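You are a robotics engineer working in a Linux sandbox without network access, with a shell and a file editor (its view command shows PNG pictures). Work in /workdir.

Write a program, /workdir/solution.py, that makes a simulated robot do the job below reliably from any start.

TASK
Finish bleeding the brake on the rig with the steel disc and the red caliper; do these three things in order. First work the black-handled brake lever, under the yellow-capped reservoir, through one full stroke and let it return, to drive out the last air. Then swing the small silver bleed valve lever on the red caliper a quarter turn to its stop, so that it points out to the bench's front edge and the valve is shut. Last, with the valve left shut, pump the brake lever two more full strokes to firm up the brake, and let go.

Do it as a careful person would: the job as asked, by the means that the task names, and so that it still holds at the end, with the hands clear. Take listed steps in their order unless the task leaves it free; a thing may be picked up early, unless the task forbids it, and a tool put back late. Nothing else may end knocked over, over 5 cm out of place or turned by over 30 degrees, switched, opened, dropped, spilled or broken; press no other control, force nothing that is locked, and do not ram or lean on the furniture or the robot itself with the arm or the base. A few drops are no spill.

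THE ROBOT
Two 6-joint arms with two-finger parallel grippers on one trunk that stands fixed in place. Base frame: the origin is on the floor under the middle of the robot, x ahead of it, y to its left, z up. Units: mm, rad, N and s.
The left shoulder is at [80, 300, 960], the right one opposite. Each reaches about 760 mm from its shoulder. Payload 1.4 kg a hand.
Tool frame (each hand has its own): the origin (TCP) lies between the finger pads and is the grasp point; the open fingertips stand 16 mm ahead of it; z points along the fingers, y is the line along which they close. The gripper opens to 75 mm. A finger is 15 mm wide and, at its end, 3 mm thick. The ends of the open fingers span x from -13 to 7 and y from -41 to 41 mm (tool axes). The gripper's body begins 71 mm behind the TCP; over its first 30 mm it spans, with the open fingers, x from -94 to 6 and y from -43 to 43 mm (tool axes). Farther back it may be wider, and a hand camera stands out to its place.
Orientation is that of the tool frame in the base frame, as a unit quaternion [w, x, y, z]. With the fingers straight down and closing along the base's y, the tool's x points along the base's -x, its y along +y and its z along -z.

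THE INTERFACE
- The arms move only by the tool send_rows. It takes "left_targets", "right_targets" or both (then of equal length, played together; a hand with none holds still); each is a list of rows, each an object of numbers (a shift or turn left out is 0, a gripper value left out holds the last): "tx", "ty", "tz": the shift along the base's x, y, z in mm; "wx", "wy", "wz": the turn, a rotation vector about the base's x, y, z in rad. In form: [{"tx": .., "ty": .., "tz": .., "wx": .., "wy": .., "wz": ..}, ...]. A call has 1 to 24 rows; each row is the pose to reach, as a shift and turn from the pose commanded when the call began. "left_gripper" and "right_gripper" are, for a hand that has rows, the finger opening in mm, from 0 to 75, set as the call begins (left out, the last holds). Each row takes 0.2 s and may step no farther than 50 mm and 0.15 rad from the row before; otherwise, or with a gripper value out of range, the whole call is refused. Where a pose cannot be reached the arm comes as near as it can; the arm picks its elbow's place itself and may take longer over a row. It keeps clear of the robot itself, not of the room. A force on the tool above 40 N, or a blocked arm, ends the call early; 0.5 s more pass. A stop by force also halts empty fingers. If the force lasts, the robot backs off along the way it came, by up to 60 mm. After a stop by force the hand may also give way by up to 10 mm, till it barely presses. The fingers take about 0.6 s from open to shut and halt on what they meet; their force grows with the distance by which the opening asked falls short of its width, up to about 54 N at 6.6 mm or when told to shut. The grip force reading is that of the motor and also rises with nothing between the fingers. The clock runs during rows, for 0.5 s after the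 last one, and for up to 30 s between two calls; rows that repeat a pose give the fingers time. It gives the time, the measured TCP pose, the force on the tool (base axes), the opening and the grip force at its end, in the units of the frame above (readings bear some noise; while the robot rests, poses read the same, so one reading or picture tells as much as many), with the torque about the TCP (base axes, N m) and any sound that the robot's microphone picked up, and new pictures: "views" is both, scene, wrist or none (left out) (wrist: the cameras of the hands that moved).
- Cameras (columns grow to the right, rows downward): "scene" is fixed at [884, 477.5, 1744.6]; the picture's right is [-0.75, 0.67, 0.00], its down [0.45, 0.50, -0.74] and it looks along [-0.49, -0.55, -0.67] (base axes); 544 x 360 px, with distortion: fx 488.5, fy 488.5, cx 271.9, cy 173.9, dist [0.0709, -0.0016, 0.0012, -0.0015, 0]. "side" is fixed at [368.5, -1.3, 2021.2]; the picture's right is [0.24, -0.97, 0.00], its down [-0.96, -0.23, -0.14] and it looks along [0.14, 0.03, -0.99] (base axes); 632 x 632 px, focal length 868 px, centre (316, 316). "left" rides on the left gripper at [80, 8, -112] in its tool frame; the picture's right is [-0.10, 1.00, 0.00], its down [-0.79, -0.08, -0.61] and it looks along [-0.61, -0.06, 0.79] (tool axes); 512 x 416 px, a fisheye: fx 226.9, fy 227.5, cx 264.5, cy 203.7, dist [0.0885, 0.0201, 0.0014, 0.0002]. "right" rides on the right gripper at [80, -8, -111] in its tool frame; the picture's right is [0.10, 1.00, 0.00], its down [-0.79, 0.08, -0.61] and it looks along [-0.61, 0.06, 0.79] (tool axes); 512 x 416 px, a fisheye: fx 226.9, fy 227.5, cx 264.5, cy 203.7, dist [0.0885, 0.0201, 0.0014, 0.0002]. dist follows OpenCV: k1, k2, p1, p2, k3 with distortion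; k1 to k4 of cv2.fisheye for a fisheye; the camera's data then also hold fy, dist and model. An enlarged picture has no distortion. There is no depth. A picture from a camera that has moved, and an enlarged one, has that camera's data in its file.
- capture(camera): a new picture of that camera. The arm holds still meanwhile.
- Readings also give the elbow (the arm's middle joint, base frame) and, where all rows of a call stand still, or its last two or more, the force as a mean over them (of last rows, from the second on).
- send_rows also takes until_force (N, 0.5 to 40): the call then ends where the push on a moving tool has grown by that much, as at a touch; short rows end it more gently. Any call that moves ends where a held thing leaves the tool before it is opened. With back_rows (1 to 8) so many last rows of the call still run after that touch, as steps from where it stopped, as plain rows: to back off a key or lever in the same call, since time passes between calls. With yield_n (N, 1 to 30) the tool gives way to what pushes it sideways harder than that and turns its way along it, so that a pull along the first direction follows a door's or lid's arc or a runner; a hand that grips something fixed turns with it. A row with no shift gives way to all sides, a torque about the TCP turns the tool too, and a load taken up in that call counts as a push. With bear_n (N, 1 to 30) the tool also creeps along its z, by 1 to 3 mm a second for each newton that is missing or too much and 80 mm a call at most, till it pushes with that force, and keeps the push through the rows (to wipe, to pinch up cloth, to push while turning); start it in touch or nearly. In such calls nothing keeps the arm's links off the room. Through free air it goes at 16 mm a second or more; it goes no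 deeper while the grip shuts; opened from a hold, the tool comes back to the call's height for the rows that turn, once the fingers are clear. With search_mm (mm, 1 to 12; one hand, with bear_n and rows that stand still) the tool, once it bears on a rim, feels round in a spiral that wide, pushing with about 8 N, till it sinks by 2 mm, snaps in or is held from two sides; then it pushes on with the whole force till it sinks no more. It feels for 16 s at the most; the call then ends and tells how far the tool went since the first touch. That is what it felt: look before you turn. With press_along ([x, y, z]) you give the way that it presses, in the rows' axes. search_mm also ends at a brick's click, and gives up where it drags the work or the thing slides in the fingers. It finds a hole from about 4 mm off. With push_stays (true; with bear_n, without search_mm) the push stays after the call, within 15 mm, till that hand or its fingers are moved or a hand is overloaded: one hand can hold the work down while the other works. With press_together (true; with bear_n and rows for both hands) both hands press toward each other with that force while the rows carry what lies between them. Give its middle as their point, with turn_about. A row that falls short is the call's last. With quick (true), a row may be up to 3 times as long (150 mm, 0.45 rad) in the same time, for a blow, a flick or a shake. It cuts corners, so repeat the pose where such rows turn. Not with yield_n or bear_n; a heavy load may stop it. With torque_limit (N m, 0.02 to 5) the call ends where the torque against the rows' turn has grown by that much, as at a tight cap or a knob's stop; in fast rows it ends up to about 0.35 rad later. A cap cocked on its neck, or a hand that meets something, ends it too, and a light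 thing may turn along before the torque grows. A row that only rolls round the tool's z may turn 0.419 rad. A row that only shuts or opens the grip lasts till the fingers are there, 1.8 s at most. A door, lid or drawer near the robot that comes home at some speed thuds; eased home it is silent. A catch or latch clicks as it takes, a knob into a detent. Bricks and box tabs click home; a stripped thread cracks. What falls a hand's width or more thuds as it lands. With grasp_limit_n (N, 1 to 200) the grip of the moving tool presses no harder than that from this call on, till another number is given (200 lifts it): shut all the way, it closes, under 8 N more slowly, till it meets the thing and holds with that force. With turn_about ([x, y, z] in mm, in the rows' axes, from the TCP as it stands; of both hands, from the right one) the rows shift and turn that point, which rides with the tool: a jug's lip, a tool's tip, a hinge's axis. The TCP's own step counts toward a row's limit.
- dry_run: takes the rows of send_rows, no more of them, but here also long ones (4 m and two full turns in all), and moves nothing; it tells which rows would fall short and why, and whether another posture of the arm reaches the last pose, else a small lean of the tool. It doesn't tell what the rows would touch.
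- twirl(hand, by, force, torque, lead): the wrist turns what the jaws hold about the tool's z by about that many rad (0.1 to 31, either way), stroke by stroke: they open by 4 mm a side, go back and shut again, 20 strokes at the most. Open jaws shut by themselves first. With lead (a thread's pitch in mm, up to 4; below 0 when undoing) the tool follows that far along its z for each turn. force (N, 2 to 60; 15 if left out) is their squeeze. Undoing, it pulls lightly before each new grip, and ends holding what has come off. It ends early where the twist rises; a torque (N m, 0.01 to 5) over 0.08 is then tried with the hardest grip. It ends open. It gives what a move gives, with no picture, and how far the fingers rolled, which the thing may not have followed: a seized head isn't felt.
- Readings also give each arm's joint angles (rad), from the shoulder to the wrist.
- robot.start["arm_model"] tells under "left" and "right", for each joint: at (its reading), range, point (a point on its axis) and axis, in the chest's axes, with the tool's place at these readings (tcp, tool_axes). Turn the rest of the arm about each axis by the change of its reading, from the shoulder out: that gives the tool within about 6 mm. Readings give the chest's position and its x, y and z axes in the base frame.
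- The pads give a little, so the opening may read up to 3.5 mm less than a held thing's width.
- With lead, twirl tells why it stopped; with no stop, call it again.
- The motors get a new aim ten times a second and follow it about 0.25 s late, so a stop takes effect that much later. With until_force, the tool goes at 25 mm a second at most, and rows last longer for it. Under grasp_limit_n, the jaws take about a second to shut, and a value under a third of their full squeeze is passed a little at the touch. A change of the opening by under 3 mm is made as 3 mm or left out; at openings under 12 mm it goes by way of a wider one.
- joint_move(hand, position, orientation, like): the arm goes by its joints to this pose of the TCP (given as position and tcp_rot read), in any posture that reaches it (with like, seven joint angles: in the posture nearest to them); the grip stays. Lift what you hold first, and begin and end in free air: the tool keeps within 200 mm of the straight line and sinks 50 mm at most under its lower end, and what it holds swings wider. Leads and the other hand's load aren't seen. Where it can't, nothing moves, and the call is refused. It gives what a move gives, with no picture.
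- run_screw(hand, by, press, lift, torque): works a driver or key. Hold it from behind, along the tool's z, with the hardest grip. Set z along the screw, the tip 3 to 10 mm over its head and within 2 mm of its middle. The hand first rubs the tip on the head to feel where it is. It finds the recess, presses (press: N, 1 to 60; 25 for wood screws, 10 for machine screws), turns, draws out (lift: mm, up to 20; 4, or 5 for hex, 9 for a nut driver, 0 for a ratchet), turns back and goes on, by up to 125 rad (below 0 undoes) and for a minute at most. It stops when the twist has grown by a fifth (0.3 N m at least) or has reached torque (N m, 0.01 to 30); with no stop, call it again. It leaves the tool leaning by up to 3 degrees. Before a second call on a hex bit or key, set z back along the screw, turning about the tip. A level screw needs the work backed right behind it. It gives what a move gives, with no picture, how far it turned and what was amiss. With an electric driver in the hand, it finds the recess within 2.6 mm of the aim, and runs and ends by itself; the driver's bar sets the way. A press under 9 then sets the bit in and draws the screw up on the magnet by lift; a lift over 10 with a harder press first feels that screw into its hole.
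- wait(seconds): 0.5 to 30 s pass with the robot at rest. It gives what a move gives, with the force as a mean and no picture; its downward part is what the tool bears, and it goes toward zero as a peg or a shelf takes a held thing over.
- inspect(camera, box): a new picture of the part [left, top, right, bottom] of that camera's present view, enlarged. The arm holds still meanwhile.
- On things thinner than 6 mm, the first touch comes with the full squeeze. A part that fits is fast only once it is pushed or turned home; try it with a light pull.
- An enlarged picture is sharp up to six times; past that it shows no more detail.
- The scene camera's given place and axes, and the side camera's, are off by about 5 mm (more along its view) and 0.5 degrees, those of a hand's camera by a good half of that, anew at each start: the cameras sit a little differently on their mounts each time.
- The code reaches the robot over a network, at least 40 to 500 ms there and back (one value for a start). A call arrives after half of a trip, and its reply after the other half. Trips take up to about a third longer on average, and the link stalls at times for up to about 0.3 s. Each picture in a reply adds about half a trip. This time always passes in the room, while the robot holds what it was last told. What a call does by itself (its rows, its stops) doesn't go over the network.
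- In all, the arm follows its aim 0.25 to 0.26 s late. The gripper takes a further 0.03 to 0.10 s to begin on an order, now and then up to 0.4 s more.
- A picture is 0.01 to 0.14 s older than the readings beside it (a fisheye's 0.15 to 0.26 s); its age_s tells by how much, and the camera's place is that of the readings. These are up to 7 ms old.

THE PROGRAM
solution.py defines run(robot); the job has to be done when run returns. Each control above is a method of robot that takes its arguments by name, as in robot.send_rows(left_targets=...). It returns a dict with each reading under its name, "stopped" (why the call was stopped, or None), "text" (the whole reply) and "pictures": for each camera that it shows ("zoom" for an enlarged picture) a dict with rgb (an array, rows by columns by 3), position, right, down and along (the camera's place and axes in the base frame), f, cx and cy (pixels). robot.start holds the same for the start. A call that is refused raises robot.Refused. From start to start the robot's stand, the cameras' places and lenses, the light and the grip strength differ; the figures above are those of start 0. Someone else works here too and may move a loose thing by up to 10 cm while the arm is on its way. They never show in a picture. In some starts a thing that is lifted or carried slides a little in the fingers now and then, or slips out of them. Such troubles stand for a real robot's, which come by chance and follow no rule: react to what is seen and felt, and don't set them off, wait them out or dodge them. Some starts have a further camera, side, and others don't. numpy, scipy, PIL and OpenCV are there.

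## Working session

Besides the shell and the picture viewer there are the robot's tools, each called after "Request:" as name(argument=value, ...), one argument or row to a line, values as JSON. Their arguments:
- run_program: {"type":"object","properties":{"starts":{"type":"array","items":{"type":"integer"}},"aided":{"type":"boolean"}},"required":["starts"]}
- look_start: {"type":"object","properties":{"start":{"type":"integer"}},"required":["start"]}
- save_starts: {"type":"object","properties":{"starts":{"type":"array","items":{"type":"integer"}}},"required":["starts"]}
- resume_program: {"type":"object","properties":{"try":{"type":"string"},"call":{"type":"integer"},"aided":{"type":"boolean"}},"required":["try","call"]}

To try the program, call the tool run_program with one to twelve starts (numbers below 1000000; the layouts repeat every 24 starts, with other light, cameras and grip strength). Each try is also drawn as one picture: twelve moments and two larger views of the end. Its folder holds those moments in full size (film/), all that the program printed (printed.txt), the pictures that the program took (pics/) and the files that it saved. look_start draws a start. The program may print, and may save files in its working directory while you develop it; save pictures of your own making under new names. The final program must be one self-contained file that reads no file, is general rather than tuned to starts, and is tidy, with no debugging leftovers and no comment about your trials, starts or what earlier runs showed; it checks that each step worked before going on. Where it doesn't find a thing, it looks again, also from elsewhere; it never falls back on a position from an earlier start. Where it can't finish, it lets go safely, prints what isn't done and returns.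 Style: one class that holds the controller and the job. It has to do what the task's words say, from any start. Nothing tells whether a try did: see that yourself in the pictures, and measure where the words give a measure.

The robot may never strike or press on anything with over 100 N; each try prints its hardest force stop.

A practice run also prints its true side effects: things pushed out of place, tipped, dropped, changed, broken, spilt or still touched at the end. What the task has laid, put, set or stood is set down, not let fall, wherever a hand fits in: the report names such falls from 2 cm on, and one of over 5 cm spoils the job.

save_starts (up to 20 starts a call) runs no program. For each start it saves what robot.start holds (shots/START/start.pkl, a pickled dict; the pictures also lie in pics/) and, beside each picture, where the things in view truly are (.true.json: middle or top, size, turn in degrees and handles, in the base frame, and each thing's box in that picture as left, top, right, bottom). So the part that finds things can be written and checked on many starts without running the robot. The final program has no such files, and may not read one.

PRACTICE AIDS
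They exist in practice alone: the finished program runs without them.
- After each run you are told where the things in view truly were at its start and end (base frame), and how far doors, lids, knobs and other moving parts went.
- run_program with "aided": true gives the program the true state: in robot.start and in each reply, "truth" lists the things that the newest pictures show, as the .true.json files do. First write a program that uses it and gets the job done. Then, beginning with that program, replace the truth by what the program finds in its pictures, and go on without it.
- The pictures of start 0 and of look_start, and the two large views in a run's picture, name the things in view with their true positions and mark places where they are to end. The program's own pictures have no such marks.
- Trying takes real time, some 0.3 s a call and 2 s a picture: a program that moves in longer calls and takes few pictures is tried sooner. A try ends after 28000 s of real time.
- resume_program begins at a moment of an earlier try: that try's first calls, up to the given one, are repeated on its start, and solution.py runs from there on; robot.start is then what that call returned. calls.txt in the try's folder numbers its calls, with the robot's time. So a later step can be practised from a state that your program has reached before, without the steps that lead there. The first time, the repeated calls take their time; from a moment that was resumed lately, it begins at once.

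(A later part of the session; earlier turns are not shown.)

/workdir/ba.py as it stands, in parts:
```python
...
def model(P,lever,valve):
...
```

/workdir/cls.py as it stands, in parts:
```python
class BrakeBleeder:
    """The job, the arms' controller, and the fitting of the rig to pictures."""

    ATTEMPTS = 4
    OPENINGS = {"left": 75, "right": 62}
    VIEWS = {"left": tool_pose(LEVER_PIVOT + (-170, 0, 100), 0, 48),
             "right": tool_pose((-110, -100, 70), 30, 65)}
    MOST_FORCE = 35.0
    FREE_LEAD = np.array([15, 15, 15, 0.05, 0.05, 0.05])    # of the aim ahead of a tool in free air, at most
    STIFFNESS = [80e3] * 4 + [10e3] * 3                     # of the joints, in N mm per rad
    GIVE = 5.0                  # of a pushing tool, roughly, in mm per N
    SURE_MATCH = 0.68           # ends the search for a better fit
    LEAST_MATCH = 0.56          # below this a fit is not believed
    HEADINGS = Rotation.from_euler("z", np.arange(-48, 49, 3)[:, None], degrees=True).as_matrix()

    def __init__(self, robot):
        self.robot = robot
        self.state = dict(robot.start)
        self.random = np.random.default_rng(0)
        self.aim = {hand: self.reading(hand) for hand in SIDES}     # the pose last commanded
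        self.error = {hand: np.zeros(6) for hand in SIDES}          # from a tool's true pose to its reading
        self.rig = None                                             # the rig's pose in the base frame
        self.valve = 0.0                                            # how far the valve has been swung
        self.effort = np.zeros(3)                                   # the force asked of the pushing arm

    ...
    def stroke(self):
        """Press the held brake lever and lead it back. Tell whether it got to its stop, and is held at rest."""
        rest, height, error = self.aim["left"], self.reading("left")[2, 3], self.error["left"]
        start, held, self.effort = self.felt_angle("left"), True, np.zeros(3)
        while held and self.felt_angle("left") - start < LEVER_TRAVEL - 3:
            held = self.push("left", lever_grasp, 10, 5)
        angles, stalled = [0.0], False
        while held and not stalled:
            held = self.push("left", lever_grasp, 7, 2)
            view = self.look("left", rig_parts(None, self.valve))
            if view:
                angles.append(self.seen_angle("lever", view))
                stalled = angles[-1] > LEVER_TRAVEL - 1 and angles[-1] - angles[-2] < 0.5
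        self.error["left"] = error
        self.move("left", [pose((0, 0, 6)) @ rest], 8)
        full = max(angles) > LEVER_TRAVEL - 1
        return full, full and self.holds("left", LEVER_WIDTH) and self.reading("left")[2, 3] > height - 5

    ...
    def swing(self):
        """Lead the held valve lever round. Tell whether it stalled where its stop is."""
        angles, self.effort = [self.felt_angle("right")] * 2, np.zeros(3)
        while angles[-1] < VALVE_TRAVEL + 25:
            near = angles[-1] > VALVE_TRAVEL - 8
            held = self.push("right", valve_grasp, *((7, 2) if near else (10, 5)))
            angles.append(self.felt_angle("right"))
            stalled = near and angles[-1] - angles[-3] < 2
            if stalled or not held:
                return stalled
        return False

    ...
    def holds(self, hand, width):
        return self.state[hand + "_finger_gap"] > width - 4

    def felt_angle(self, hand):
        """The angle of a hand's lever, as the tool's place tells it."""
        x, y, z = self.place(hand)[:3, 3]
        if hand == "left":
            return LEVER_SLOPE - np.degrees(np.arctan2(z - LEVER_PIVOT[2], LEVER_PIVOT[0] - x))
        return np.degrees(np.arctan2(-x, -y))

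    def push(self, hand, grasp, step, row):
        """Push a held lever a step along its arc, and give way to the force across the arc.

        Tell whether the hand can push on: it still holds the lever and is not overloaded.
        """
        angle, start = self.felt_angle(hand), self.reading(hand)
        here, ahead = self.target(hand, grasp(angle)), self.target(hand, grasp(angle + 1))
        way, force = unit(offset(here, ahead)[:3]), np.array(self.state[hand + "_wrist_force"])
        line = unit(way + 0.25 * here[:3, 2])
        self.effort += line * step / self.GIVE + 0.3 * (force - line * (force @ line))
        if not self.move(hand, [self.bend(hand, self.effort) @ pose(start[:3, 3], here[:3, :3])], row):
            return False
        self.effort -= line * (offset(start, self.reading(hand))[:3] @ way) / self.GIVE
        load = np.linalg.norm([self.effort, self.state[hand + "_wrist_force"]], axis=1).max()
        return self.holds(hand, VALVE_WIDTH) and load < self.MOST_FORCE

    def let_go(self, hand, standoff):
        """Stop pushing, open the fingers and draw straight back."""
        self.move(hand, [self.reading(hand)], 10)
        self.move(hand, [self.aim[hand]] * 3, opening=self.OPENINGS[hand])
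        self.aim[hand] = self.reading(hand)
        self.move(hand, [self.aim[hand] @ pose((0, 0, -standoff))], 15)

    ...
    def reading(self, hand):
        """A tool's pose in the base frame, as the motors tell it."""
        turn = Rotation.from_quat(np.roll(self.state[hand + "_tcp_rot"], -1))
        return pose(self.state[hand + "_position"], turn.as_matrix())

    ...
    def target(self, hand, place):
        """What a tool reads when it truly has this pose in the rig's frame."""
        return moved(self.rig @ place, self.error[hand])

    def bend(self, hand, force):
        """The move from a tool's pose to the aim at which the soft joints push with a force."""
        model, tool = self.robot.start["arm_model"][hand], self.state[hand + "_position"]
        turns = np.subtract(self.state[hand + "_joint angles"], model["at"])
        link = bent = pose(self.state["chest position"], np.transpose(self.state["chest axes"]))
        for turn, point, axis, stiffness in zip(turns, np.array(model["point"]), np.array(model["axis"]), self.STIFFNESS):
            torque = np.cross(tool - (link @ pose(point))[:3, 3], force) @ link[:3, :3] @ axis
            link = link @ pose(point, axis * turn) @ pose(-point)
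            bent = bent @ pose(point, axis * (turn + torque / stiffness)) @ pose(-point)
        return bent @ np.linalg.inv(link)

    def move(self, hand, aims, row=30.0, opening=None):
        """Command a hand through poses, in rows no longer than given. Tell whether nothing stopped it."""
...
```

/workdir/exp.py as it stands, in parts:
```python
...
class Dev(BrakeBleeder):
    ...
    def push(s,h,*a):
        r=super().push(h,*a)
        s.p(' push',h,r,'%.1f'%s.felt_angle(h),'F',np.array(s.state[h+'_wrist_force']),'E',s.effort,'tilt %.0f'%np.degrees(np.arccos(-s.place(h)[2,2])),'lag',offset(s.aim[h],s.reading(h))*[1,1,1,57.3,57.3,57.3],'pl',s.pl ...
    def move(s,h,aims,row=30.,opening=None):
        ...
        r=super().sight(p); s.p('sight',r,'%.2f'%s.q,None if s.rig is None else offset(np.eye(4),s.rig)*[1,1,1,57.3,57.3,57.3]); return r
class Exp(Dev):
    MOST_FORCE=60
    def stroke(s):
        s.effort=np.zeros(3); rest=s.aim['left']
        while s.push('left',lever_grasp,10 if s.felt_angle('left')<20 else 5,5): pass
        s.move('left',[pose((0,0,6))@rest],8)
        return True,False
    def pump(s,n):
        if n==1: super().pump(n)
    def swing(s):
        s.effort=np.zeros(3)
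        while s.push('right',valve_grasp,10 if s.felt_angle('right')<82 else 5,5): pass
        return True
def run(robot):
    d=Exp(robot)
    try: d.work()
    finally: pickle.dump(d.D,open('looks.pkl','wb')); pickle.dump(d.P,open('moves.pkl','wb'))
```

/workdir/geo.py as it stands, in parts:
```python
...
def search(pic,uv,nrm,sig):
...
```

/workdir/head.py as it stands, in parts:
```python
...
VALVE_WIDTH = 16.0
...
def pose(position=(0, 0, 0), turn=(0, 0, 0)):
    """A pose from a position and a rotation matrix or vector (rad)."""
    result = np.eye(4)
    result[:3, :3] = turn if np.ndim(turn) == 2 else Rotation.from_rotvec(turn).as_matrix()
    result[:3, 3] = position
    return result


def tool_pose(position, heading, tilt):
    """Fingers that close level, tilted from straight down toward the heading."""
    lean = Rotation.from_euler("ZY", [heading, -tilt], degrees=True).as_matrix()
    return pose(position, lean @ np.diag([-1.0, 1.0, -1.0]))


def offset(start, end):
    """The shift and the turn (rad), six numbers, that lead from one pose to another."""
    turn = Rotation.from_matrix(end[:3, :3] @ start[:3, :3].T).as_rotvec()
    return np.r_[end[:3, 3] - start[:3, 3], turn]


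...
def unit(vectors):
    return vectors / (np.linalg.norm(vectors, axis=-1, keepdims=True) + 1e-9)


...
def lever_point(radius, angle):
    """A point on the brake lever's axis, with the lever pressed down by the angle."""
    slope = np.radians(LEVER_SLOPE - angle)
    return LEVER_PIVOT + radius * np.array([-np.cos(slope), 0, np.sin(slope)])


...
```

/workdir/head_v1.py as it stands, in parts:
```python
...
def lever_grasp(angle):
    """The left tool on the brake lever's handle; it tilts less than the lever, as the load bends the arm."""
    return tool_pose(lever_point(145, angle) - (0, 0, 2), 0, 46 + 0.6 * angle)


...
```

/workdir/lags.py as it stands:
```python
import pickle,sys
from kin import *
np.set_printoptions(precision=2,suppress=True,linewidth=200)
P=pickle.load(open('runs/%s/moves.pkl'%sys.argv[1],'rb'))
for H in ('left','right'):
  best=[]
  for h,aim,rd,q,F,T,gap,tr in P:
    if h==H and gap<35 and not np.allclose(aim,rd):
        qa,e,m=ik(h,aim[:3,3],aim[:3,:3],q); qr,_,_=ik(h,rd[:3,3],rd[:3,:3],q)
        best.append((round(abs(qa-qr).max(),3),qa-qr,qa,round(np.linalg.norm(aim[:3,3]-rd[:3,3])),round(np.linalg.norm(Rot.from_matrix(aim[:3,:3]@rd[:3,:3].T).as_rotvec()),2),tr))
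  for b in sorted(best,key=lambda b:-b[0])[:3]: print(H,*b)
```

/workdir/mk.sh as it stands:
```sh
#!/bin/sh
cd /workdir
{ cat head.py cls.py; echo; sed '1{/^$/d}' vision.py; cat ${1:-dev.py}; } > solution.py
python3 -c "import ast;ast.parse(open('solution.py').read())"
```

```bash
cd /workdir && python3 - <<'E'
import glob,re
import numpy as np
for d in sorted(glob.glob('runs/00[7-9]*')+glob.glob('runs/010*')):
    try: L=open(d+'/log.txt').read().split('\n')
    except: continue
    A=[]
    for l in L:
        m=re.search(r'F \[(.*?)\].*lag \[(.*?)\] pl \[(.*?)\]',l); t=re.search(r' L (\S+)',l)
        if m and t and float(m.group(3).split()[1])>150 and t.group(1)!='None':
            F=[float(x) for x in m.group(1).split()]; A.append((float(t.group(1)),*F,float(m.group(2).split()[2])))
    if len(A)>5:
        A=np.array(A); m=(A[:,0]>3)&(A[:,0]<21.5)
        s=np.radians(16-A[:,0]); N=A[:,1]*np.sin(s)+A[:,3]*np.cos(s)
        if m.sum()>3:
            k=np.polyfit(A[m,0],N[m],1); print(d,'normal at 0/22: %.1f %.1f'%(k[1],np.polyval(k,22)),'Fx at 22 %.1f'%np.polyval(np.polyfit(A[m,0],A[m,1],1),22),'lag at 15: %.0f'%np.polyval(np.polyfit(A[m,0],A[m,4],1),15))
E
for d in runs/006_*; do echo $d; head -c 600 $d/printed.txt; done | head -40
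```

```text
runs/007_start16 normal at 0/22: 4.9 14.2 Fx at 22 -8.8 lag at 15: 44
runs/008_start0 normal at 0/22: 6.1 15.6 Fx at 22 -13.1 lag at 15: 54
runs/008_start1 normal at 0/22: 6.6 19.8 Fx at 22 -12.6 lag at 15: 73
runs/008_start2 normal at 0/22: 6.2 16.0 Fx at 22 -12.2 lag at 15: 55
runs/008_start3 normal at 0/22: 6.2 19.7 Fx at 22 -17.4 lag at 15: 70
runs/008_start4 normal at 0/22: 5.7 18.3 Fx at 22 -11.1 lag at 15: 60
runs/008_start5 normal at 0/22: 6.0 15.9 Fx at 22 -10.7 lag at 15: 51
runs/009_start0 normal at 0/22: 6.4 15.0 Fx at 22 -12.9 lag at 15: 50
runs/009_start1 normal at 0/22: 6.9 19.7 Fx at 22 -14.9 lag at 15: 75
runs/009_start3 normal at 0/22: 5.2 19.8 Fx at 22 -18.1 lag at 15: 67
runs/010_start3 normal at 0/22: 5.4 20.1 Fx at 22 -18.9 lag at 15: 68
runs/006_start0
runs/006_start1
runs/006_start10
runs/006_start14
runs/006_start2
runs/006_start20
runs/006_start7
runs/006_start8
```

```bash
cd /workdir && grep "push right" runs/009_start1/log.txt | cut -c1-170; python3 - <<'E'
import glob,re
import numpy as np
for d in sorted(glob.glob('/workdir/runs/00[7-9]*')+glob.glob('/workdir/runs/010*')):
    try: L=open(d+'/log.txt').read().split('\n')
    except: continue
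    A=[]
    for l in L:
        m=re.search(r'F \[(.*?)\].*lag \[(.*?)\] pl \[(.*?)\]',l); t=re.search(r' V (\S+)',l)
        if m and t and float(m.group(3).split()[1])<100 and t.group(1)!='None':
            g=np.array([float(x) for x in m.group(2).split()]); A.append((float(t.group(1)),np.linalg.norm(g[:3]),np.linalg.norm(g[3:])))
    if len(A)>5:
        A=np.array(A); m=(A[:,0]>3)
        print(d,'max lag while turning',A[m,1].max().round(),A[m,2].max().round(),'at stop',A[:,1].max().round())
E
```

```text
t106  push right True 21.0 F [11.9 -4.3  3.8] lag [-17.1  10.1   2.1   2.8   2.5   6.6] pl [-25.1 -65.6  -2.8] gap 15.7 L -0.0 V 69.3 G -0.0
t107  push right True 23.5 F [ 8.6 -2.3  2.1] lag [-9.3  7.1 -6.7  2.2  3.2  4.2] pl [-27.8 -64.   -2.2] gap 15.6 L -0.0 V 67.0 G -0.0
t108  push right True 26.4 F [10.2 -2.1  0.5] lag [ -2.4   2.5 -11.    1.4   2.9   1.9] pl [-30.8 -62.1  -1.3] gap 15.7 L -0.0 V 64.4 G -0.0
t109  push right True 30.0 F [11.  -2.4 -0.6] lag [  3.7  -3.8 -11.4   0.8   2.1  -0.2] pl [-34.2 -59.4  -0.7] gap 15.6 L -0.0 V 61.8 G -0.0
t110  push right True 32.9 F [12.7 -3.9  1.5] lag [  9.9 -11.7  -9.7   0.1   0.9  -2.1] pl [-37.  -57.   -0.8] gap 15.5 L -0.0 V 59.3 G -0.0
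t111  push right True 38.1 F [10.5 -4.2  0.3] lag [ 14.3 -18.8 -12.   -0.5   0.5  -3.7] pl [-41.8 -53.3   0.4] gap 15.5 L -0.0 V 54.6 G -0.0
t112  push right True 44.6 F [14.4 -6.   0.6] lag [ 16.9 -23.7 -11.1  -0.7  -0.2  -5. ] pl [-47.3 -47.9   1.7] gap 15.5 L -0.0 V 48.1 G -0.0
t114  push right True 52.2 F [ 9.4 -7.6  0.3] lag [ 18.8 -30.2 -11.   -0.9   0.1  -5.7] pl [-52.8 -40.9   2.7] gap 15.4 L -0.0 V 40.6 G -0.0
t115  push right True 60.9 F [11.9 -6.2  1.1] lag [ 19.3 -32.1 -10.3  -1.   -0.3  -6.8] pl [-58.3 -32.5   3.9] gap 15.4 L -0.0 V 31.8 G -0.0
t116  push right True 70.0 F [12.  -7.2  0.4] lag [ 19.2 -35.3 -11.7  -1.1   0.2  -7.3] pl [-62.6 -22.8   4.9] gap 15.4 L -0.0 V 22.7 G -0.0
t118  push right True 78.7 F [16.3 -4.3 -0.9] lag [ 18.4 -37.3 -11.1  -1.1   0.4  -6.8] pl [-65.4 -13.1   5.5] gap 15.4 L -0.0 V 14.0 G -0.0
t119  push right True 86.5 F [12.7 -7.6 -2.2] lag [ 15.4 -37.8  -7.4  -1.6  -0.4  -6.1] pl [-66.7  -4.1   4.5] gap 15.4 L -0.0 V 6.2 G -0.0
t120  push right True 92.3 F [ 9.9 -8.9 -2.1] lag [ 11.9 -34.8  -0.3  -1.8  -0.9  -4.7] pl [-66.8   2.7   3.4] gap 15.4 L -0.0 V -0.0 G -0.0
t122  push right True 92.7 F [ -2.3 -15.3  -3.4] lag [  8.4 -36.8   5.8  -2.4  -0.9  -3.6] pl [-66.4   3.1   2. ] gap 15.8 L -0.0 V -0.0 G -0.0
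t124  push right True 93.4 F [ -1.2 -14.7   2.5] lag [  8.  -43.7  15.1  -3.1  -1.3  -4.5] pl [-66.4   4.    1.2] gap 16.4 L -0.0 V -0.0 G -0.0
/workdir/runs/007_start16 max lag while turning 66.0 12.0 at stop 77.0
/workdir/runs/008_start0 max lag while turning 66.0 12.0 at stop 66.0
/workdir/runs/008_start1 max lag while turning 96.0 19.0 at stop 98.0
/workdir/runs/008_start2 max lag while turning 58.0 10.0 at stop 58.0
/workdir/runs/008_start3 max lag while turning 88.0 16.0 at stop 88.0
/workdir/runs/008_start4 max lag while turning 56.0 11.0 at stop 56.0
/workdir/runs/008_start5 max lag while turning 58.0 10.0 at stop 58.0
/workdir/runs/009_start0 max lag while turning 59.0 10.0 at stop 59.0
/workdir/runs/009_start1 max lag while turning 43.0 8.0 at stop 47.0
/workdir/runs/010_start3 max lag while turning 60.0 9.0 at stop 62.0
```

```bash
cd /workdir && cp cls.py cls_v2.py && cp cls_v1.py cls.py && cp head_v1.py head.py && python3 - <<'E'
h=open('head.py').read()
h=h.replace('''    """The left tool on the brake lever's handle; it tilts less than the lever, as the load bends the arm."""
    return tool_pose(lever_point(145, angle) - (0, 0, 2), 0, 46 + 0.6 * angle)''','''    """The left tool on the brake lever's handle, steeper as the load grows, so that the soft wrist can bear it."""
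    return tool_pose(lever_point(145, angle) - (0, 0, 2), 0, 46 - 0.8 * angle)''')
open('head.py','w').write(h)
d=open('dev.py').read()
d=d.replace("'E',s.effort,","")
open('dev.py','w').write(d)
d=d.replace("def run(robot):\n    d=Dev(robot)","""class Exp(Dev):
    MOST_FORCE=60
    MOST_LEAD=300
    def stroke(s):
        rest=s.aim['left']
        while s.push('left',lever_grasp,*((10,5) if s.felt_angle('left')<20 else (7,2))): pass
        s.move('left',[pose((0,0,6))@rest],8)
        return True,False
    def pump(s,n):
        if n==1: super().pump(n)
    def shut_valve(s): pass
def run(robot):
    d=Exp(robot)""")
open('exp.py','w').write(d)
E
./mk.sh exp.py
```

```text
(no output)
```

Request:
run_program(
  starts=[1,3],
  aided=true,
)

```text
start 1: the program ran to its end; ended at 58 s after 44 calls; force stops 0; side effects: none; picture: runs/013_start1/film.png
truly, at the start (base frame, mm): brake lever middle [544.0, 65.0, 1066.0], turned to -0.0 degrees (shut 0.0, open 22.0); bleed valve lever middle [650.0, -208.0, 1090.0], turned to 90.0 degrees (shut 0.0, open 90.0); sleeved wire middle [480.0, 250.0, 863.0], turned 90.0 degrees; tarnished points cover middle [530.0, 330.0, 873.0], turned 90.0 degrees; locating dowel middle [570.0, -470.0, 894.0], slid to 0.0 (shut 0.0, open 10.0); crankcase cover middle [570.0, -470.0, 875.0], turned 90.0 degrees; brake fluid cup middle [650.0, 170.0, 895.0], turned 90.0 degrees; bolt middle [606.0, 511.0, 866.0], turned -147.0 degrees; cordless heat gun middle [689.0, 328.0, 890.0], turned 90.0 degrees; brake bleeding rig gauge needle middle [627.0, -73.0, 913.0], turned to -0.0 degrees (shut 0.0, open 270.0); drill drawer middle [600.0, 500.0, 724.0], slid to 0.0 (shut 0.0, open 340.0); rubber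 mallet middle [750.0, -460.0, 889.0], turned 90.0 degrees; polishing mop middle [650.0, 511.0, 1040.0], turned to 0.0 degrees (shut 0.0, open 360.0); heat gun switch middle [762.0, 290.0, 943.0], turned to -0.0 degrees (shut 0.0, open 56.0); polisher switch middle [567.0, 700.0, 898.0], turned to -0.0 degrees (shut 0.0, open 56.0); brake fluid reservoir middle [685.0, 15.0, 1085.0], slid to -0.0 (shut 0.0, open 0.0)
truly, at the end (base frame, mm): brake lever middle [544.0, 65.0, 1066.0], turned to -0.0 degrees (shut 0.0, open 22.0); bleed valve lever middle [650.0, -208.0, 1090.0], turned to 90.0 degrees (shut 0.0, open 90.0); sleeved wire middle [480.0, 250.0, 863.0], turned 90.0 degrees; tarnished points cover middle [530.0, 330.0, 873.0], turned 90.0 degrees; polishing mop middle [650.0, 511.0, 1040.0], turned to 0.0 degrees (shut 0.0, open 360.0); locating dowel middle [570.0, -470.0, 894.0], slid to 0.0 (shut 0.0, open 10.0); crankcase cover middle [570.0, -470.0, 875.0], turned 90.0 degrees; brake fluid reservoir cap middle [685.0, 15.0, 1120.0], turned 90.0 degrees; brake bleeding rig gauge needle middle [627.0, -73.0, 913.0], turned to -0.0 degrees (shut 0.0, open 270.0); brake fluid reservoir middle [685.0, 15.0, 1085.0], slid to -0.0 (shut 0.0, open 0.0); brake fluid cup middle [650.0, 170.0, 895.0], turned 90.0 degrees; air box lid middle [632.0, -635.0, 1201.0], turned to -0.0 degrees (shut 0.0, open 100.0)
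truly, parts that move: brake lever turns from 0 (shut) to 22 (open) degrees: -0 at the start, -0 to 22 on the way, -0 at the end; bleed valve lever turns from 0 (shut) to 90 (open) degrees: 90 at the start, 90 to 90 on the way, 90 at the end; locating dowel slides from 0 (shut) to 10 (open) mm: 0 at the start, 0 to 0 on the way, 0 at the end; brake bleeding rig gauge needle turns from 0 (shut) to 270 (open) degrees: -0 at the start, -0 to -0 on the way, -0 at the end; drill drawer slides from 0 (shut) to 340 (open) mm: 0 at the start, 0 to 0 on the way, 0 at the end; polishing mop turns from 0 (shut) to 360 (open) degrees: 0 at the start, 0 to 0 on the way, 0 at the end; heat gun switch turns from 0 (shut) to 56 (open) degrees: -0 at the start, -0 to -0 on the way, -0 at the end; polisher switch turns from 0 (shut) to 56 (open) degrees: -0 at the start, -0 to -0 on the way, -0 at the end
The brake is bled and its valve is shut.

start 3: the program ran to its end; ended at 63 s after 44 calls; force stops 0; side effects: none; picture: runs/013_start3/film.png
truly, at the start (base frame, mm): brake lever middle [544.0, 165.0, 1066.0], turned to -0.0 degrees (shut 0.0, open 22.0); bleed valve lever middle [650.0, -108.0, 1090.0], turned to 90.0 degrees (shut 0.0, open 90.0); sleeved wire middle [480.0, 350.0, 863.0], turned 90.0 degrees; tarnished points cover middle [530.0, 430.0, 873.0], turned 90.0 degrees; crankcase cover middle [570.0, -370.0, 875.0], turned 90.0 degrees; brake fluid cup middle [650.0, 270.0, 895.0], turned 90.0 degrees; cordless heat gun middle [689.0, 428.0, 890.0], turned 90.0 degrees; rubber mallet middle [750.0, -360.0, 889.0], turned 90.0 degrees; brake bleeding rig gauge needle middle [627.0, 27.0, 913.0], turned to -0.0 degrees (shut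 0.0, open 270.0); heat gun switch middle [762.0, 390.0, 943.0], turned to -0.0 degrees (shut 0.0, open 56.0); bolt middle [606.0, 611.0, 866.0], turned -147.0 degrees; brake fluid reservoir middle [685.0, 115.0, 1085.0], slid to -0.0 (shut 0.0, open 0.0); drill drawer middle [600.0, 600.0, 724.0], slid to 0.0 (shut 0.0, open 340.0); brake fluid reservoir cap middle [685.0, 115.0, 1120.0], turned 90.0 degrees; polishing mop middle [650.0, 611.0, 1040.0], turned to 0.0 degrees (shut 0.0, open 360.0)
truly, at the end (base frame, mm): brake lever middle [544.0, 165.0, 1066.0], turned to -0.0 degrees (shut 0.0, open 22.0); bleed valve lever middle [650.0, -108.0, 1090.0], turned to 90.0 degrees (shut 0.0, open 90.0); sleeved wire middle [480.0, 350.0, 863.0], turned 90.0 degrees; brake fluid reservoir cap middle [685.0, 115.0, 1120.0], turned 90.0 degrees; air box lid middle [632.0, -535.0, 1201.0], turned to -0.0 degrees (shut 0.0, open 100.0); brake fluid reservoir middle [685.0, 115.0, 1085.0], slid to -0.0 (shut 0.0, open 0.0); locating dowel middle [570.0, -370.0, 894.0], slid to 0.0 (shut 0.0, open 10.0); tarnished points cover middle [530.0, 430.0, 873.0], turned 90.0 degrees; crankcase cover middle [570.0, -370.0, 875.0], turned 90.0 degrees; brake fluid cup middle [650.0, 270.0, 895.0], turned 90.0 degrees; engine throttle middle [611.0, -630.0, 1168.0], turned to -0.0 degrees (shut 0.0, open 56.0); brake bleeding rig gauge needle middle [627.0, 27.0, 913.0], turned to -0.0 degrees (shut 0.0, open 270.0)
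truly, parts that move: brake lever turns from 0 (shut) to 22 (open) degrees: -0 at the start, -0 to 22 on the way, -0 at the end; bleed valve lever turns from 0 (shut) to 90 (open) degrees: 90 at the start, 90 to 90 on the way, 90 at the end; brake bleeding rig gauge needle turns from 0 (shut) to 270 (open) degrees: -0 at the start, -0 to -0 on the way, -0 at the end; heat gun switch turns from 0 (shut) to 56 (open) degrees: -0 at the start, -0 to -0 on the way, -0 at the end; brake fluid reservoir slides from 0 (shut) to 0 (open) mm: -0 at the start, -0 to -0 on the way, -0 at the end; drill drawer slides from 0 (shut) to 340 (open) mm: 0 at the start, 0 to 0 on the way, 0 at the end; polishing mop turns from 0 (shut) to 360 (open) degrees: 0 at the start, 0 to 0 on the way, 0 at the end; air box lid turns from 0 (shut) to 100 (open) degrees: -0 at the start, -0 to -0 on the way, -0 at the end
The brake is bled and its valve is shut.
```

```bash
cd /workdir && for s in 1 3; do cut -c1-200 runs/013_start$s/log.txt | grep -v -e settle -e look | sed 's/ V .*//; s/push //'; python3 lags.py 013_start$s; done
```

```text
t0 sight True 0.89 [ 646.8 -171.  1090.6    0.     0.    -0.2]
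t25 take left True 22.0 57.3 [-168.9  232.9   -5.9] L -0.0
t26  left True 0.5 F [ 4.6 -4.9  6.1] tilt 47 lag [ 2.5 -2.9  9.4 -1.1 -1.5 -0.2] pl [-168.   234.4   -6.6] gap 22.1 L -0.0
t27  left True 1.7 F [ 2.7 -2.6  7. ] tilt 48 lag [ 5.  -0.4 17.9 -1.2 -2.7 -0.4] pl [-169.4  232.4   -9.5] gap 22.1 L 1.0
t28  left True 2.2 F [ 1.5 -0.7  9.1] tilt 49 lag [ 7.6  1.5 27.1 -1.  -4.1 -0.4] pl [-170.1  231.6  -10.6] gap 22.1 L 1.3
t29  left True 3.5 F [ 1.6 -1.   9.5] tilt 50 lag [10.2  2.2 33.3 -1.  -5.5 -0.4] pl [-170.4  231.2  -13.8] gap 22.1 L 2.3
t30  left True 4.0 F [ 1.5 -0.1 11.6] tilt 50 lag [12.3  3.3 41.6 -1.  -7.  -0.4] pl [-171.1  230.9  -15.1] gap 22.1 L 2.9
t31  left True 5.2 F [-0.3  1.9 12. ] tilt 51 lag [14.4  3.4 48.3 -1.  -8.1 -0.3] pl [-171.4  230.4  -17.9] gap 22.1 L 3.7
t32  left True 6.0 F [-4.9  3.  10.6] tilt 51 lag [17.1  3.5 55.1 -0.9 -9.5 -0. ] pl [-170.6  231.6  -20.1] gap 22.1 L 4.5
t33  left True 7.1 F [-2.   0.4 13.1] tilt 52 lag [ 19.4   2.8  60.1  -1.2 -10.7   0. ] pl [-171.4  231.1  -22.9] gap 22.1 L 5.5
t34  left True 7.8 F [-4.   2.8 13.5] tilt 52 lag [ 21.6   3.3  67.5  -1.3 -11.7   0.1] pl [-172.2  230.1  -24.4] gap 22.1 L 6.1
t35  left True 9.5 F [-4.8  3.1 14.4] tilt 52 lag [ 23.9   3.   72.   -1.8 -12.6   0.5] pl [-172.5  230.2  -28.7] gap 22.1 L 7.8
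t36  left True 10.6 F [-8.7  5.6 12.7] tilt 52 lag [ 26.7   3.3  78.4  -2.  -14.    0.8] pl [-172.   231.   -31.5] gap 22.0 L 8.8
t37  left True 12.0 F [-6.3  3.6 17.7] tilt 52 lag [ 28.7   1.4  84.6  -2.3 -14.8   1.2] pl [-172.6  230.9  -34.9] gap 22.0 L 10.2
t38  left True 14.6 F [-8.4  3.4 18.3] tilt 52 lag [ 30.7   1.1  88.2  -2.9 -15.6   1.6] pl [-172.8  231.1  -41.5] gap 22.1 L 12.3
t40  left True 17.5 F [-9.3  5.2 18.2] tilt 51 lag [ 33.    0.   92.4  -3.4 -16.2   1.8] pl [-173.1  229.8  -48.7] gap 22.1 L 13.9
t41  left True 20.1 F [-12.6   7.7  18.9] tilt 49 lag [ 34.3  -1.4  98.8  -4.1 -16.7   1.8] pl [-173.2  230.3  -55.2] gap 22.0 L 16.8
t43  left True 23.2 F [-14.6   8.2  20.2] tilt 47 lag [ 35.6  -5.1 103.4  -4.6 -17.1   1.8] pl [-173.2  230.5  -63. ] gap 22.0 L 20.0
t45   !! heard thud
t45  left True 25.6 F [-17.7   7.9  23.8] tilt 46 lag [ 36.9  -8.5 111.7  -5.2 -18.2   1.6] pl [-173.2  231.4  -69.2] gap 22.0 L 22.0
t47   !! stopped stopped in row 6 (left hand): the arm was blocked (hand on something outside); the commanded pose is now the measured one
t47  left False 10.2 F [-10.    3.6   5.8] tilt 51 lag [0. 0. 0. 0. 0. 0.] pl [-171.5  231.7  -30.7] gap 21.8 L 8.7
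t52 let go L -0.0
t54 seen lever 0.3 L -0.0
left 0.169 [-0.01  0.17  0.    0.08  0.07 -0.09  0.01] [0.54 0.49 0.   1.53 0.75 1.78 0.55] 118 0.33 L 22.0 V 90.0 G -0.0
left 0.147 [-0.    0.15  0.    0.09  0.07 -0.09  0.02] [0.56 0.47 0.   1.52 0.75 1.81 0.56] 109 0.31 L 20.0 V 90.0 G -0.0
left 0.14 [ 0.    0.14  0.    0.07  0.08 -0.1   0.03] [0.57 0.44 0.   1.51 0.75 1.83 0.56] 105 0.3 L 16.8 V 90.0 G -0.0
t0 sight True 0.87 [ 647.4  -62.6 1086.7    0.     0.    -0. ]
t25 take left True 22.0 57.5 [-168.4  231.7   -7.7] L -0.0
t26  left True 1.2 F [ 4.6 -3.3  7.4] tilt 46 lag [ 3.  -2.6  7.1 -0.6 -0.9 -0.2] pl [-168.3  232.    -8.5] gap 22.0 L 0.0
t28  left True 2.3 F [ 3.7 -0.8  7.4] tilt 48 lag [ 4.1 -2.1 15.6 -0.9 -2.5 -0.6] pl [-169.8  229.5  -11. ] gap 22.0 L 0.9
t29  left True 3.2 F [-3.1  2.4  3.9] tilt 48 lag [ 5.6 -1.7 24.3 -0.9 -3.9 -0.5] pl [-170.2  229.5  -13. ] gap 22.0 L 1.4
t30  left True 4.0 F [-1.7 -1.2  6.7] tilt 49 lag [ 8.4 -1.6 30.1 -1.  -5.3 -0.5] pl [-170.   231.2  -15.3] gap 22.0 L 2.2
t31  left True 4.7 F [-0.7 -0.1  7.7] tilt 49 lag [10.5 -1.6 37.4 -1.1 -6.6 -0.5] pl [-171.1  229.1  -16.7] gap 22.0 L 2.7
t32  left True 5.6 F [-2.8  2.3  9.3] tilt 50 lag [12.5 -1.1 44.1 -1.2 -7.7 -0.6] pl [-171.6  228.8  -19. ] gap 22.0 L 3.5
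t33  left True 6.3 F [-3.8  1.6 10.8] tilt 50 lag [14.7 -1.7 50.9 -1.2 -8.9 -0.5] pl [-171.8  229.6  -20.8] gap 22.0 L 4.1
t34  left True 7.5 F [-3.6 -0.2 13.8] tilt 51 lag [ 17.1  -0.7  56.4  -1.4 -10.3  -0.4] pl [-172.1  230.8  -23.7] gap 22.0 L 5.0
t35  left True 8.3 F [-6.2  3.  13.2] tilt 51 lag [ 19.8  -0.1  63.3  -1.6 -11.4  -0.3] pl [-172.5  229.7  -25.6] gap 22.0 L 5.7
t36  left True 9.8 F [-6.2  0.7 14.1] tilt 52 lag [ 22.   -0.9  68.1  -1.6 -12.2  -0.2] pl [-173.   230.   -29.5] gap 22.0 L 7.2
t38  left True 11.7 F [-7.8  4.9 13.7] tilt 51 lag [ 24.4  -1.   72.6  -1.9 -13.2  -0.2] pl [-173.6  228.6  -34.2] gap 22.0 L 8.8
t39  left True 14.8 F [-9.8  3.4 13.2] tilt 51 lag [ 27.   -2.7  75.2  -2.  -14.1   0.3] pl [-173.   229.9  -41.9] gap 22.0 L 10.5
t40  left True 17.3 F [-11.6   3.   14.7] tilt 49 lag [ 29.1  -3.6  80.6  -2.5 -15.1   0.6] pl [-173.2  230.   -48.2] gap 22.0 L 12.7
t41  left True 20.4 F [-11.8   3.1  18.1] tilt 48 lag [ 31.5  -4.3  86.   -2.9 -16.    0.8] pl [-173.4  229.6  -56. ] gap 22.0 L 15.7
t43  left True 23.5 F [-13.8   4.4  18.9] tilt 46 lag [ 33.7  -4.8  89.7  -3.2 -16.5   1. ] pl [-173.3  229.9  -63.8] gap 22.0 L 18.7
t45   !! heard thud
t45  left True 26.9 F [-12.5   3.2  23.2] tilt 45 lag [ 36.4  -6.9  94.5  -3.7 -17.3   0.8] pl [-172.6  229.9  -72.4] gap 22.0 L 22.0
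t47  left True 27.9 F [-18.2   4.   25.6] tilt 43 lag [ 36.9  -8.1 104.4  -3.9 -18.3   0.7] pl [-173.   230.5  -75.2] gap 22.0 L 22.0
t50   !! stopped stopped in row 9 (left hand): the arm was blocked (hand on something outside); the commanded pose is now the measured one
t50  left False 12.6 F [-10.1   1.5  10.5] tilt 49 lag [0. 0. 0. 0. 0. 0.] pl [-172.7  231.   -36.5] gap 22.0 L 10.2
t56 let go L -0.0
t58 seen lever 0.3 L -0.0
left 0.16 [-0.01  0.16  0.    0.09  0.07 -0.05  0.01] [0.36 0.27 0.   1.79 0.64 1.71 0.3 ] 111 0.33 L 22.0 V 90.0 G -0.0
left 0.137 [-0.01  0.14  0.    0.08  0.09 -0.05  0.01] [0.37 0.22 0.   1.81 0.62 1.73 0.31] 102 0.31 L 22.0 V 90.0 G -0.0
left 0.124 [-0.01  0.12  0.    0.08  0.09 -0.06  0.02] [0.38 0.19 0.   1.81 0.61 1.75 0.31] 96 0.29 L 18.7 V 90.0 G -0.0
```

```bash
cd /workdir && cp cls_v2.py cls.py && python3 - <<'E'
c=open('cls.py').read()
a=c.index("    def push(self"); b=c.index("    def let_go")
c=c[:a]+'''    def push(self, hand, grasp, step, row):
        """Push a held lever a step along its arc, and a little along the fingers to spare the wrist.

        Tell whether the hand can push on: it still holds the lever and is not overloaded.
        """
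        angle, start = self.felt_angle(hand), self.reading(hand)
        here, ahead = self.target(hand, grasp(angle)), self.target(hand, grasp(angle + 1))
        way = unit(offset(here, ahead)[:3])
        self.effort += step / self.GIVE
        if not self.move(hand, [self.bend(hand, self.effort * unit(way + 0.1 * here[:3, 2])) @ here], row):
            return False
        self.effort -= offset(start, self.reading(hand))[:3] @ way / self.GIVE
        load = max(self.effort, np.linalg.norm(self.state[hand + "_wrist_force"]))
        return self.holds(hand, VALVE_WIDTH) and load < self.MOST_FORCE

'''+c[b:]
c=c.replace("np.array(model[\"axis\"]), self.STIFFNESS)","np.array(model[\"axis\"]), self.STIFFNESS[hand])")
c=c.replace("STIFFNESS = [80e3] * 4 + [10e3] * 3  ",'STIFFNESS = {"left": [80e3] * 4 + [10e3] * 3, "right": [80e3] * 4 + [np.inf] * 3}')
c=c.replace("True, np.zeros(3)","True, 0.0").replace("* 2, np.zeros(3)","* 2, 0.0").replace("self.effort = np.zeros(3)   ","self.effort = 0.0           ").replace("GIVE = 5.0","GIVE = 4.5")
open('cls.py','w').write(c)
h=open('head.py').read()
h=h.replace("lever_point(145, angle) - (0, 0, 2), 0, 46 - 0.8 * angle","lever_point(149, angle) - (0, 0, 2), 0, 45 - 0.1 * angle")
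open('head.py','w').write(h)
d=open('dev.py').read()
d=d.replace("'tilt %.0f'","'E %.1f'%s.effort,'tilt %.0f'")
open('dev.py','w').write(d)
d=d.replace("def run(robot):\n    d=Dev(robot)","""class Exp(Dev):
    MOST_FORCE=60
    def stroke(s):
        s.effort=0; rest=s.aim['left']
        while s.push('left',lever_grasp,*((10,5) if s.felt_angle('left')<20 else (7,2))): pass
        s.move('left',[pose((0,0,6))@rest],8)
        return True,False
    def pump(s,n):
        if n==1: super().pump(n)
def run(robot):
    d=Exp(robot)""")
open('exp.py','w').write(d)
E
./mk.sh exp.py
```

```text
(no output)
```

Request:
run_program(
  starts=[1,3],
  aided=true,
)

```text
start 1: the program ran to its end; ended at 116 s after 87 calls; force stops 0; side effects: none; picture: runs/014_start1/film.png
truly, at the start (base frame, mm): brake lever middle [544.0, 65.0, 1066.0], turned to -0.0 degrees (shut 0.0, open 22.0); bleed valve lever middle [650.0, -208.0, 1090.0], turned to 90.0 degrees (shut 0.0, open 90.0); sleeved wire middle [480.0, 250.0, 863.0], turned 90.0 degrees; tarnished points cover middle [530.0, 330.0, 873.0], turned 90.0 degrees; locating dowel middle [570.0, -470.0, 894.0], slid to 0.0 (shut 0.0, open 10.0); crankcase cover middle [570.0, -470.0, 875.0], turned 90.0 degrees; brake fluid cup middle [650.0, 170.0, 895.0], turned 90.0 degrees; bolt middle [606.0, 511.0, 866.0], turned -147.0 degrees; cordless heat gun middle [689.0, 328.0, 890.0], turned 90.0 degrees; brake bleeding rig gauge needle middle [627.0, -73.0, 913.0], turned to -0.0 degrees (shut 0.0, open 270.0); drill drawer middle [600.0, 500.0, 724.0], slid to 0.0 (shut 0.0, open 340.0); rubber mallet middle [750.0, -460.0, 889.0], turned 90.0 degrees; polishing mop middle [650.0, 511.0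, 1040.0], turned to 0.0 degrees (shut 0.0, open 360.0); heat gun switch middle [762.0, 290.0, 943.0], turned to -0.0 degrees (shut 0.0, open 56.0); polisher switch middle [567.0, 700.0, 898.0], turned to -0.0 degrees (shut 0.0, open 56.0); brake fluid reservoir middle [685.0, 15.0, 1085.0], slid to -0.0 (shut 0.0, open 0.0)
truly, at the end (base frame, mm): brake lever middle [544.0, 65.0, 1066.0], turned to -0.0 degrees (shut 0.0, open 22.0); bleed valve lever middle [612.0, -170.0, 1090.0], turned to 0.0 degrees (shut 0.0, open 90.0); sleeved wire middle [480.0, 250.0, 863.0], turned 90.0 degrees; tarnished points cover middle [530.0, 330.0, 873.0], turned 90.0 degrees; locating dowel middle [570.0, -470.0, 894.0], slid to 0.0 (shut 0.0, open 10.0); polishing mop middle [650.0, 511.0, 1040.0], turned to 0.0 degrees (shut 0.0, open 360.0); crankcase cover middle [570.0, -470.0, 875.0], turned 90.0 degrees; brake fluid reservoir cap middle [685.0, 15.0, 1120.0], turned 90.0 degrees; brake bleeding rig gauge needle middle [627.0, -73.0, 913.0], turned to -0.0 degrees (shut 0.0, open 270.0); brake fluid reservoir middle [685.0, 15.0, 1085.0], slid to -0.0 (shut 0.0, open 0.0); air box lid middle [632.0, -635.0, 1201.0], turned to -0.0 degrees (shut 0.0, open 100.0); brake fluid cup middle [650.0, 170.0, 895.0], turned 90.0 degrees
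truly, parts that move: brake lever turns from 0 (shut) to 22 (open) degrees: -0 at the start, -0 to 22 on the way, -0 at the end; bleed valve lever turns from 0 (shut) to 90 (open) degrees: 90 at the start, -0 to 90 on the way, 0 at the end; locating dowel slides from 0 (shut) to 10 (open) mm: 0 at the start, 0 to 0 on the way, 0 at the end; brake bleeding rig gauge needle turns from 0 (shut) to 270 (open) degrees: -0 at the start, -0 to -0 on the way, -0 at the end; drill drawer slides from 0 (shut) to 340 (open) mm: 0 at the start, 0 to 0 on the way, 0 at the end; polishing mop turns from 0 (shut) to 360 (open) degrees: 0 at the start, 0 to 0 on the way, 0 at the end; heat gun switch turns from 0 (shut) to 56 (open) degrees: -0 at the start, -0 to -0 on the way, -0 at the end; polisher switch turns from 0 (shut) to 56 (open) degrees: -0 at the start, -0 to -0 on the way, -0 at the end
The brake is bled and its valve is shut.

start 3: the program ran to its end; ended at 139 s after 101 calls; force stops 0; side effects: none; picture: runs/014_start3/film.png
truly, at the start (base frame, mm): brake lever middle [544.0, 165.0, 1066.0], turned to -0.0 degrees (shut 0.0, open 22.0); bleed valve lever middle [650.0, -108.0, 1090.0], turned to 90.0 degrees (shut 0.0, open 90.0); sleeved wire middle [480.0, 350.0, 863.0], turned 90.0 degrees; tarnished points cover middle [530.0, 430.0, 873.0], turned 90.0 degrees; crankcase cover middle [570.0, -370.0, 875.0], turned 90.0 degrees; brake fluid cup middle [650.0, 270.0, 895.0], turned 90.0 degrees; cordless heat gun middle [689.0, 428.0, 890.0], turned 90.0 degrees; rubber mallet middle [750.0, -360.0, 889.0], turned 90.0 degrees; brake bleeding rig gauge needle middle [627.0, 27.0, 913.0], turned to -0.0 degrees (shut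 0.0, open 270.0); heat gun switch middle [762.0, 390.0, 943.0], turned to -0.0 degrees (shut 0.0, open 56.0); bolt middle [606.0, 611.0, 866.0], turned -147.0 degrees; brake fluid reservoir middle [685.0, 115.0, 1085.0], slid to -0.0 (shut 0.0, open 0.0); drill drawer middle [600.0, 600.0, 724.0], slid to 0.0 (shut 0.0, open 340.0); brake fluid reservoir cap middle [685.0, 115.0, 1120.0], turned 90.0 degrees; polishing mop middle [650.0, 611.0, 1040.0], turned to 0.0 degrees (shut 0.0, open 360.0)
truly, at the end (base frame, mm): brake lever middle [544.0, 165.0, 1066.0], turned to -0.0 degrees (shut 0.0, open 22.0); bleed valve lever middle [612.0, -70.0, 1090.0], turned to -0.0 degrees (shut 0.0, open 90.0); sleeved wire middle [480.0, 350.0, 863.0], turned 90.0 degrees; brake fluid reservoir cap middle [685.0, 115.0, 1120.0], turned 90.0 degrees; brake fluid reservoir middle [685.0, 115.0, 1085.0], slid to -0.0 (shut 0.0, open 0.0); air box lid middle [632.0, -535.0, 1201.0], turned to -0.0 degrees (shut 0.0, open 100.0); locating dowel middle [570.0, -370.0, 894.0], slid to 0.0 (shut 0.0, open 10.0); tarnished points cover middle [530.0, 430.0, 873.0], turned 90.0 degrees; crankcase cover middle [570.0, -370.0, 875.0], turned 90.0 degrees; brake fluid cup middle [650.0, 270.0, 895.0], turned 90.0 degrees; engine throttle middle [611.0, -630.0, 1168.0], turned to -0.0 degrees (shut 0.0, open 56.0); brake bleeding rig gauge needle middle [627.0, 27.0, 913.0], turned to -0.0 degrees (shut 0.0, open 270.0); polishing mop middle [650.0, 611.0, 1040.0], turned to 0.0 degrees (shut 0.0, open 360.0)
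truly, parts that move: brake lever turns from 0 (shut) to 22 (open) degrees: -0 at the start, -0 to 22 on the way, -0 at the end; bleed valve lever turns from 0 (shut) to 90 (open) degrees: 90 at the start, -0 to 90 on the way, -0 at the end; brake bleeding rig gauge needle turns from 0 (shut) to 270 (open) degrees: -0 at the start, -0 to -0 on the way, -0 at the end; heat gun switch turns from 0 (shut) to 56 (open) degrees: -0 at the start, -0 to -0 on the way, -0 at the end; brake fluid reservoir slides from 0 (shut) to 0 (open) mm: -0 at the start, -0 to -0 on the way, -0 at the end; drill drawer slides from 0 (shut) to 340 (open) mm: 0 at the start, 0 to 0 on the way, 0 at the end; polishing mop turns from 0 (shut) to 360 (open) degrees: 0 at the start, 0 to 0 on the way, 0 at the end; air box lid turns from 0 (shut) to 100 (open) degrees: -0 at the start, -0 to -0 on the way, -0 at the end
The brake is bled and its valve is shut.
```

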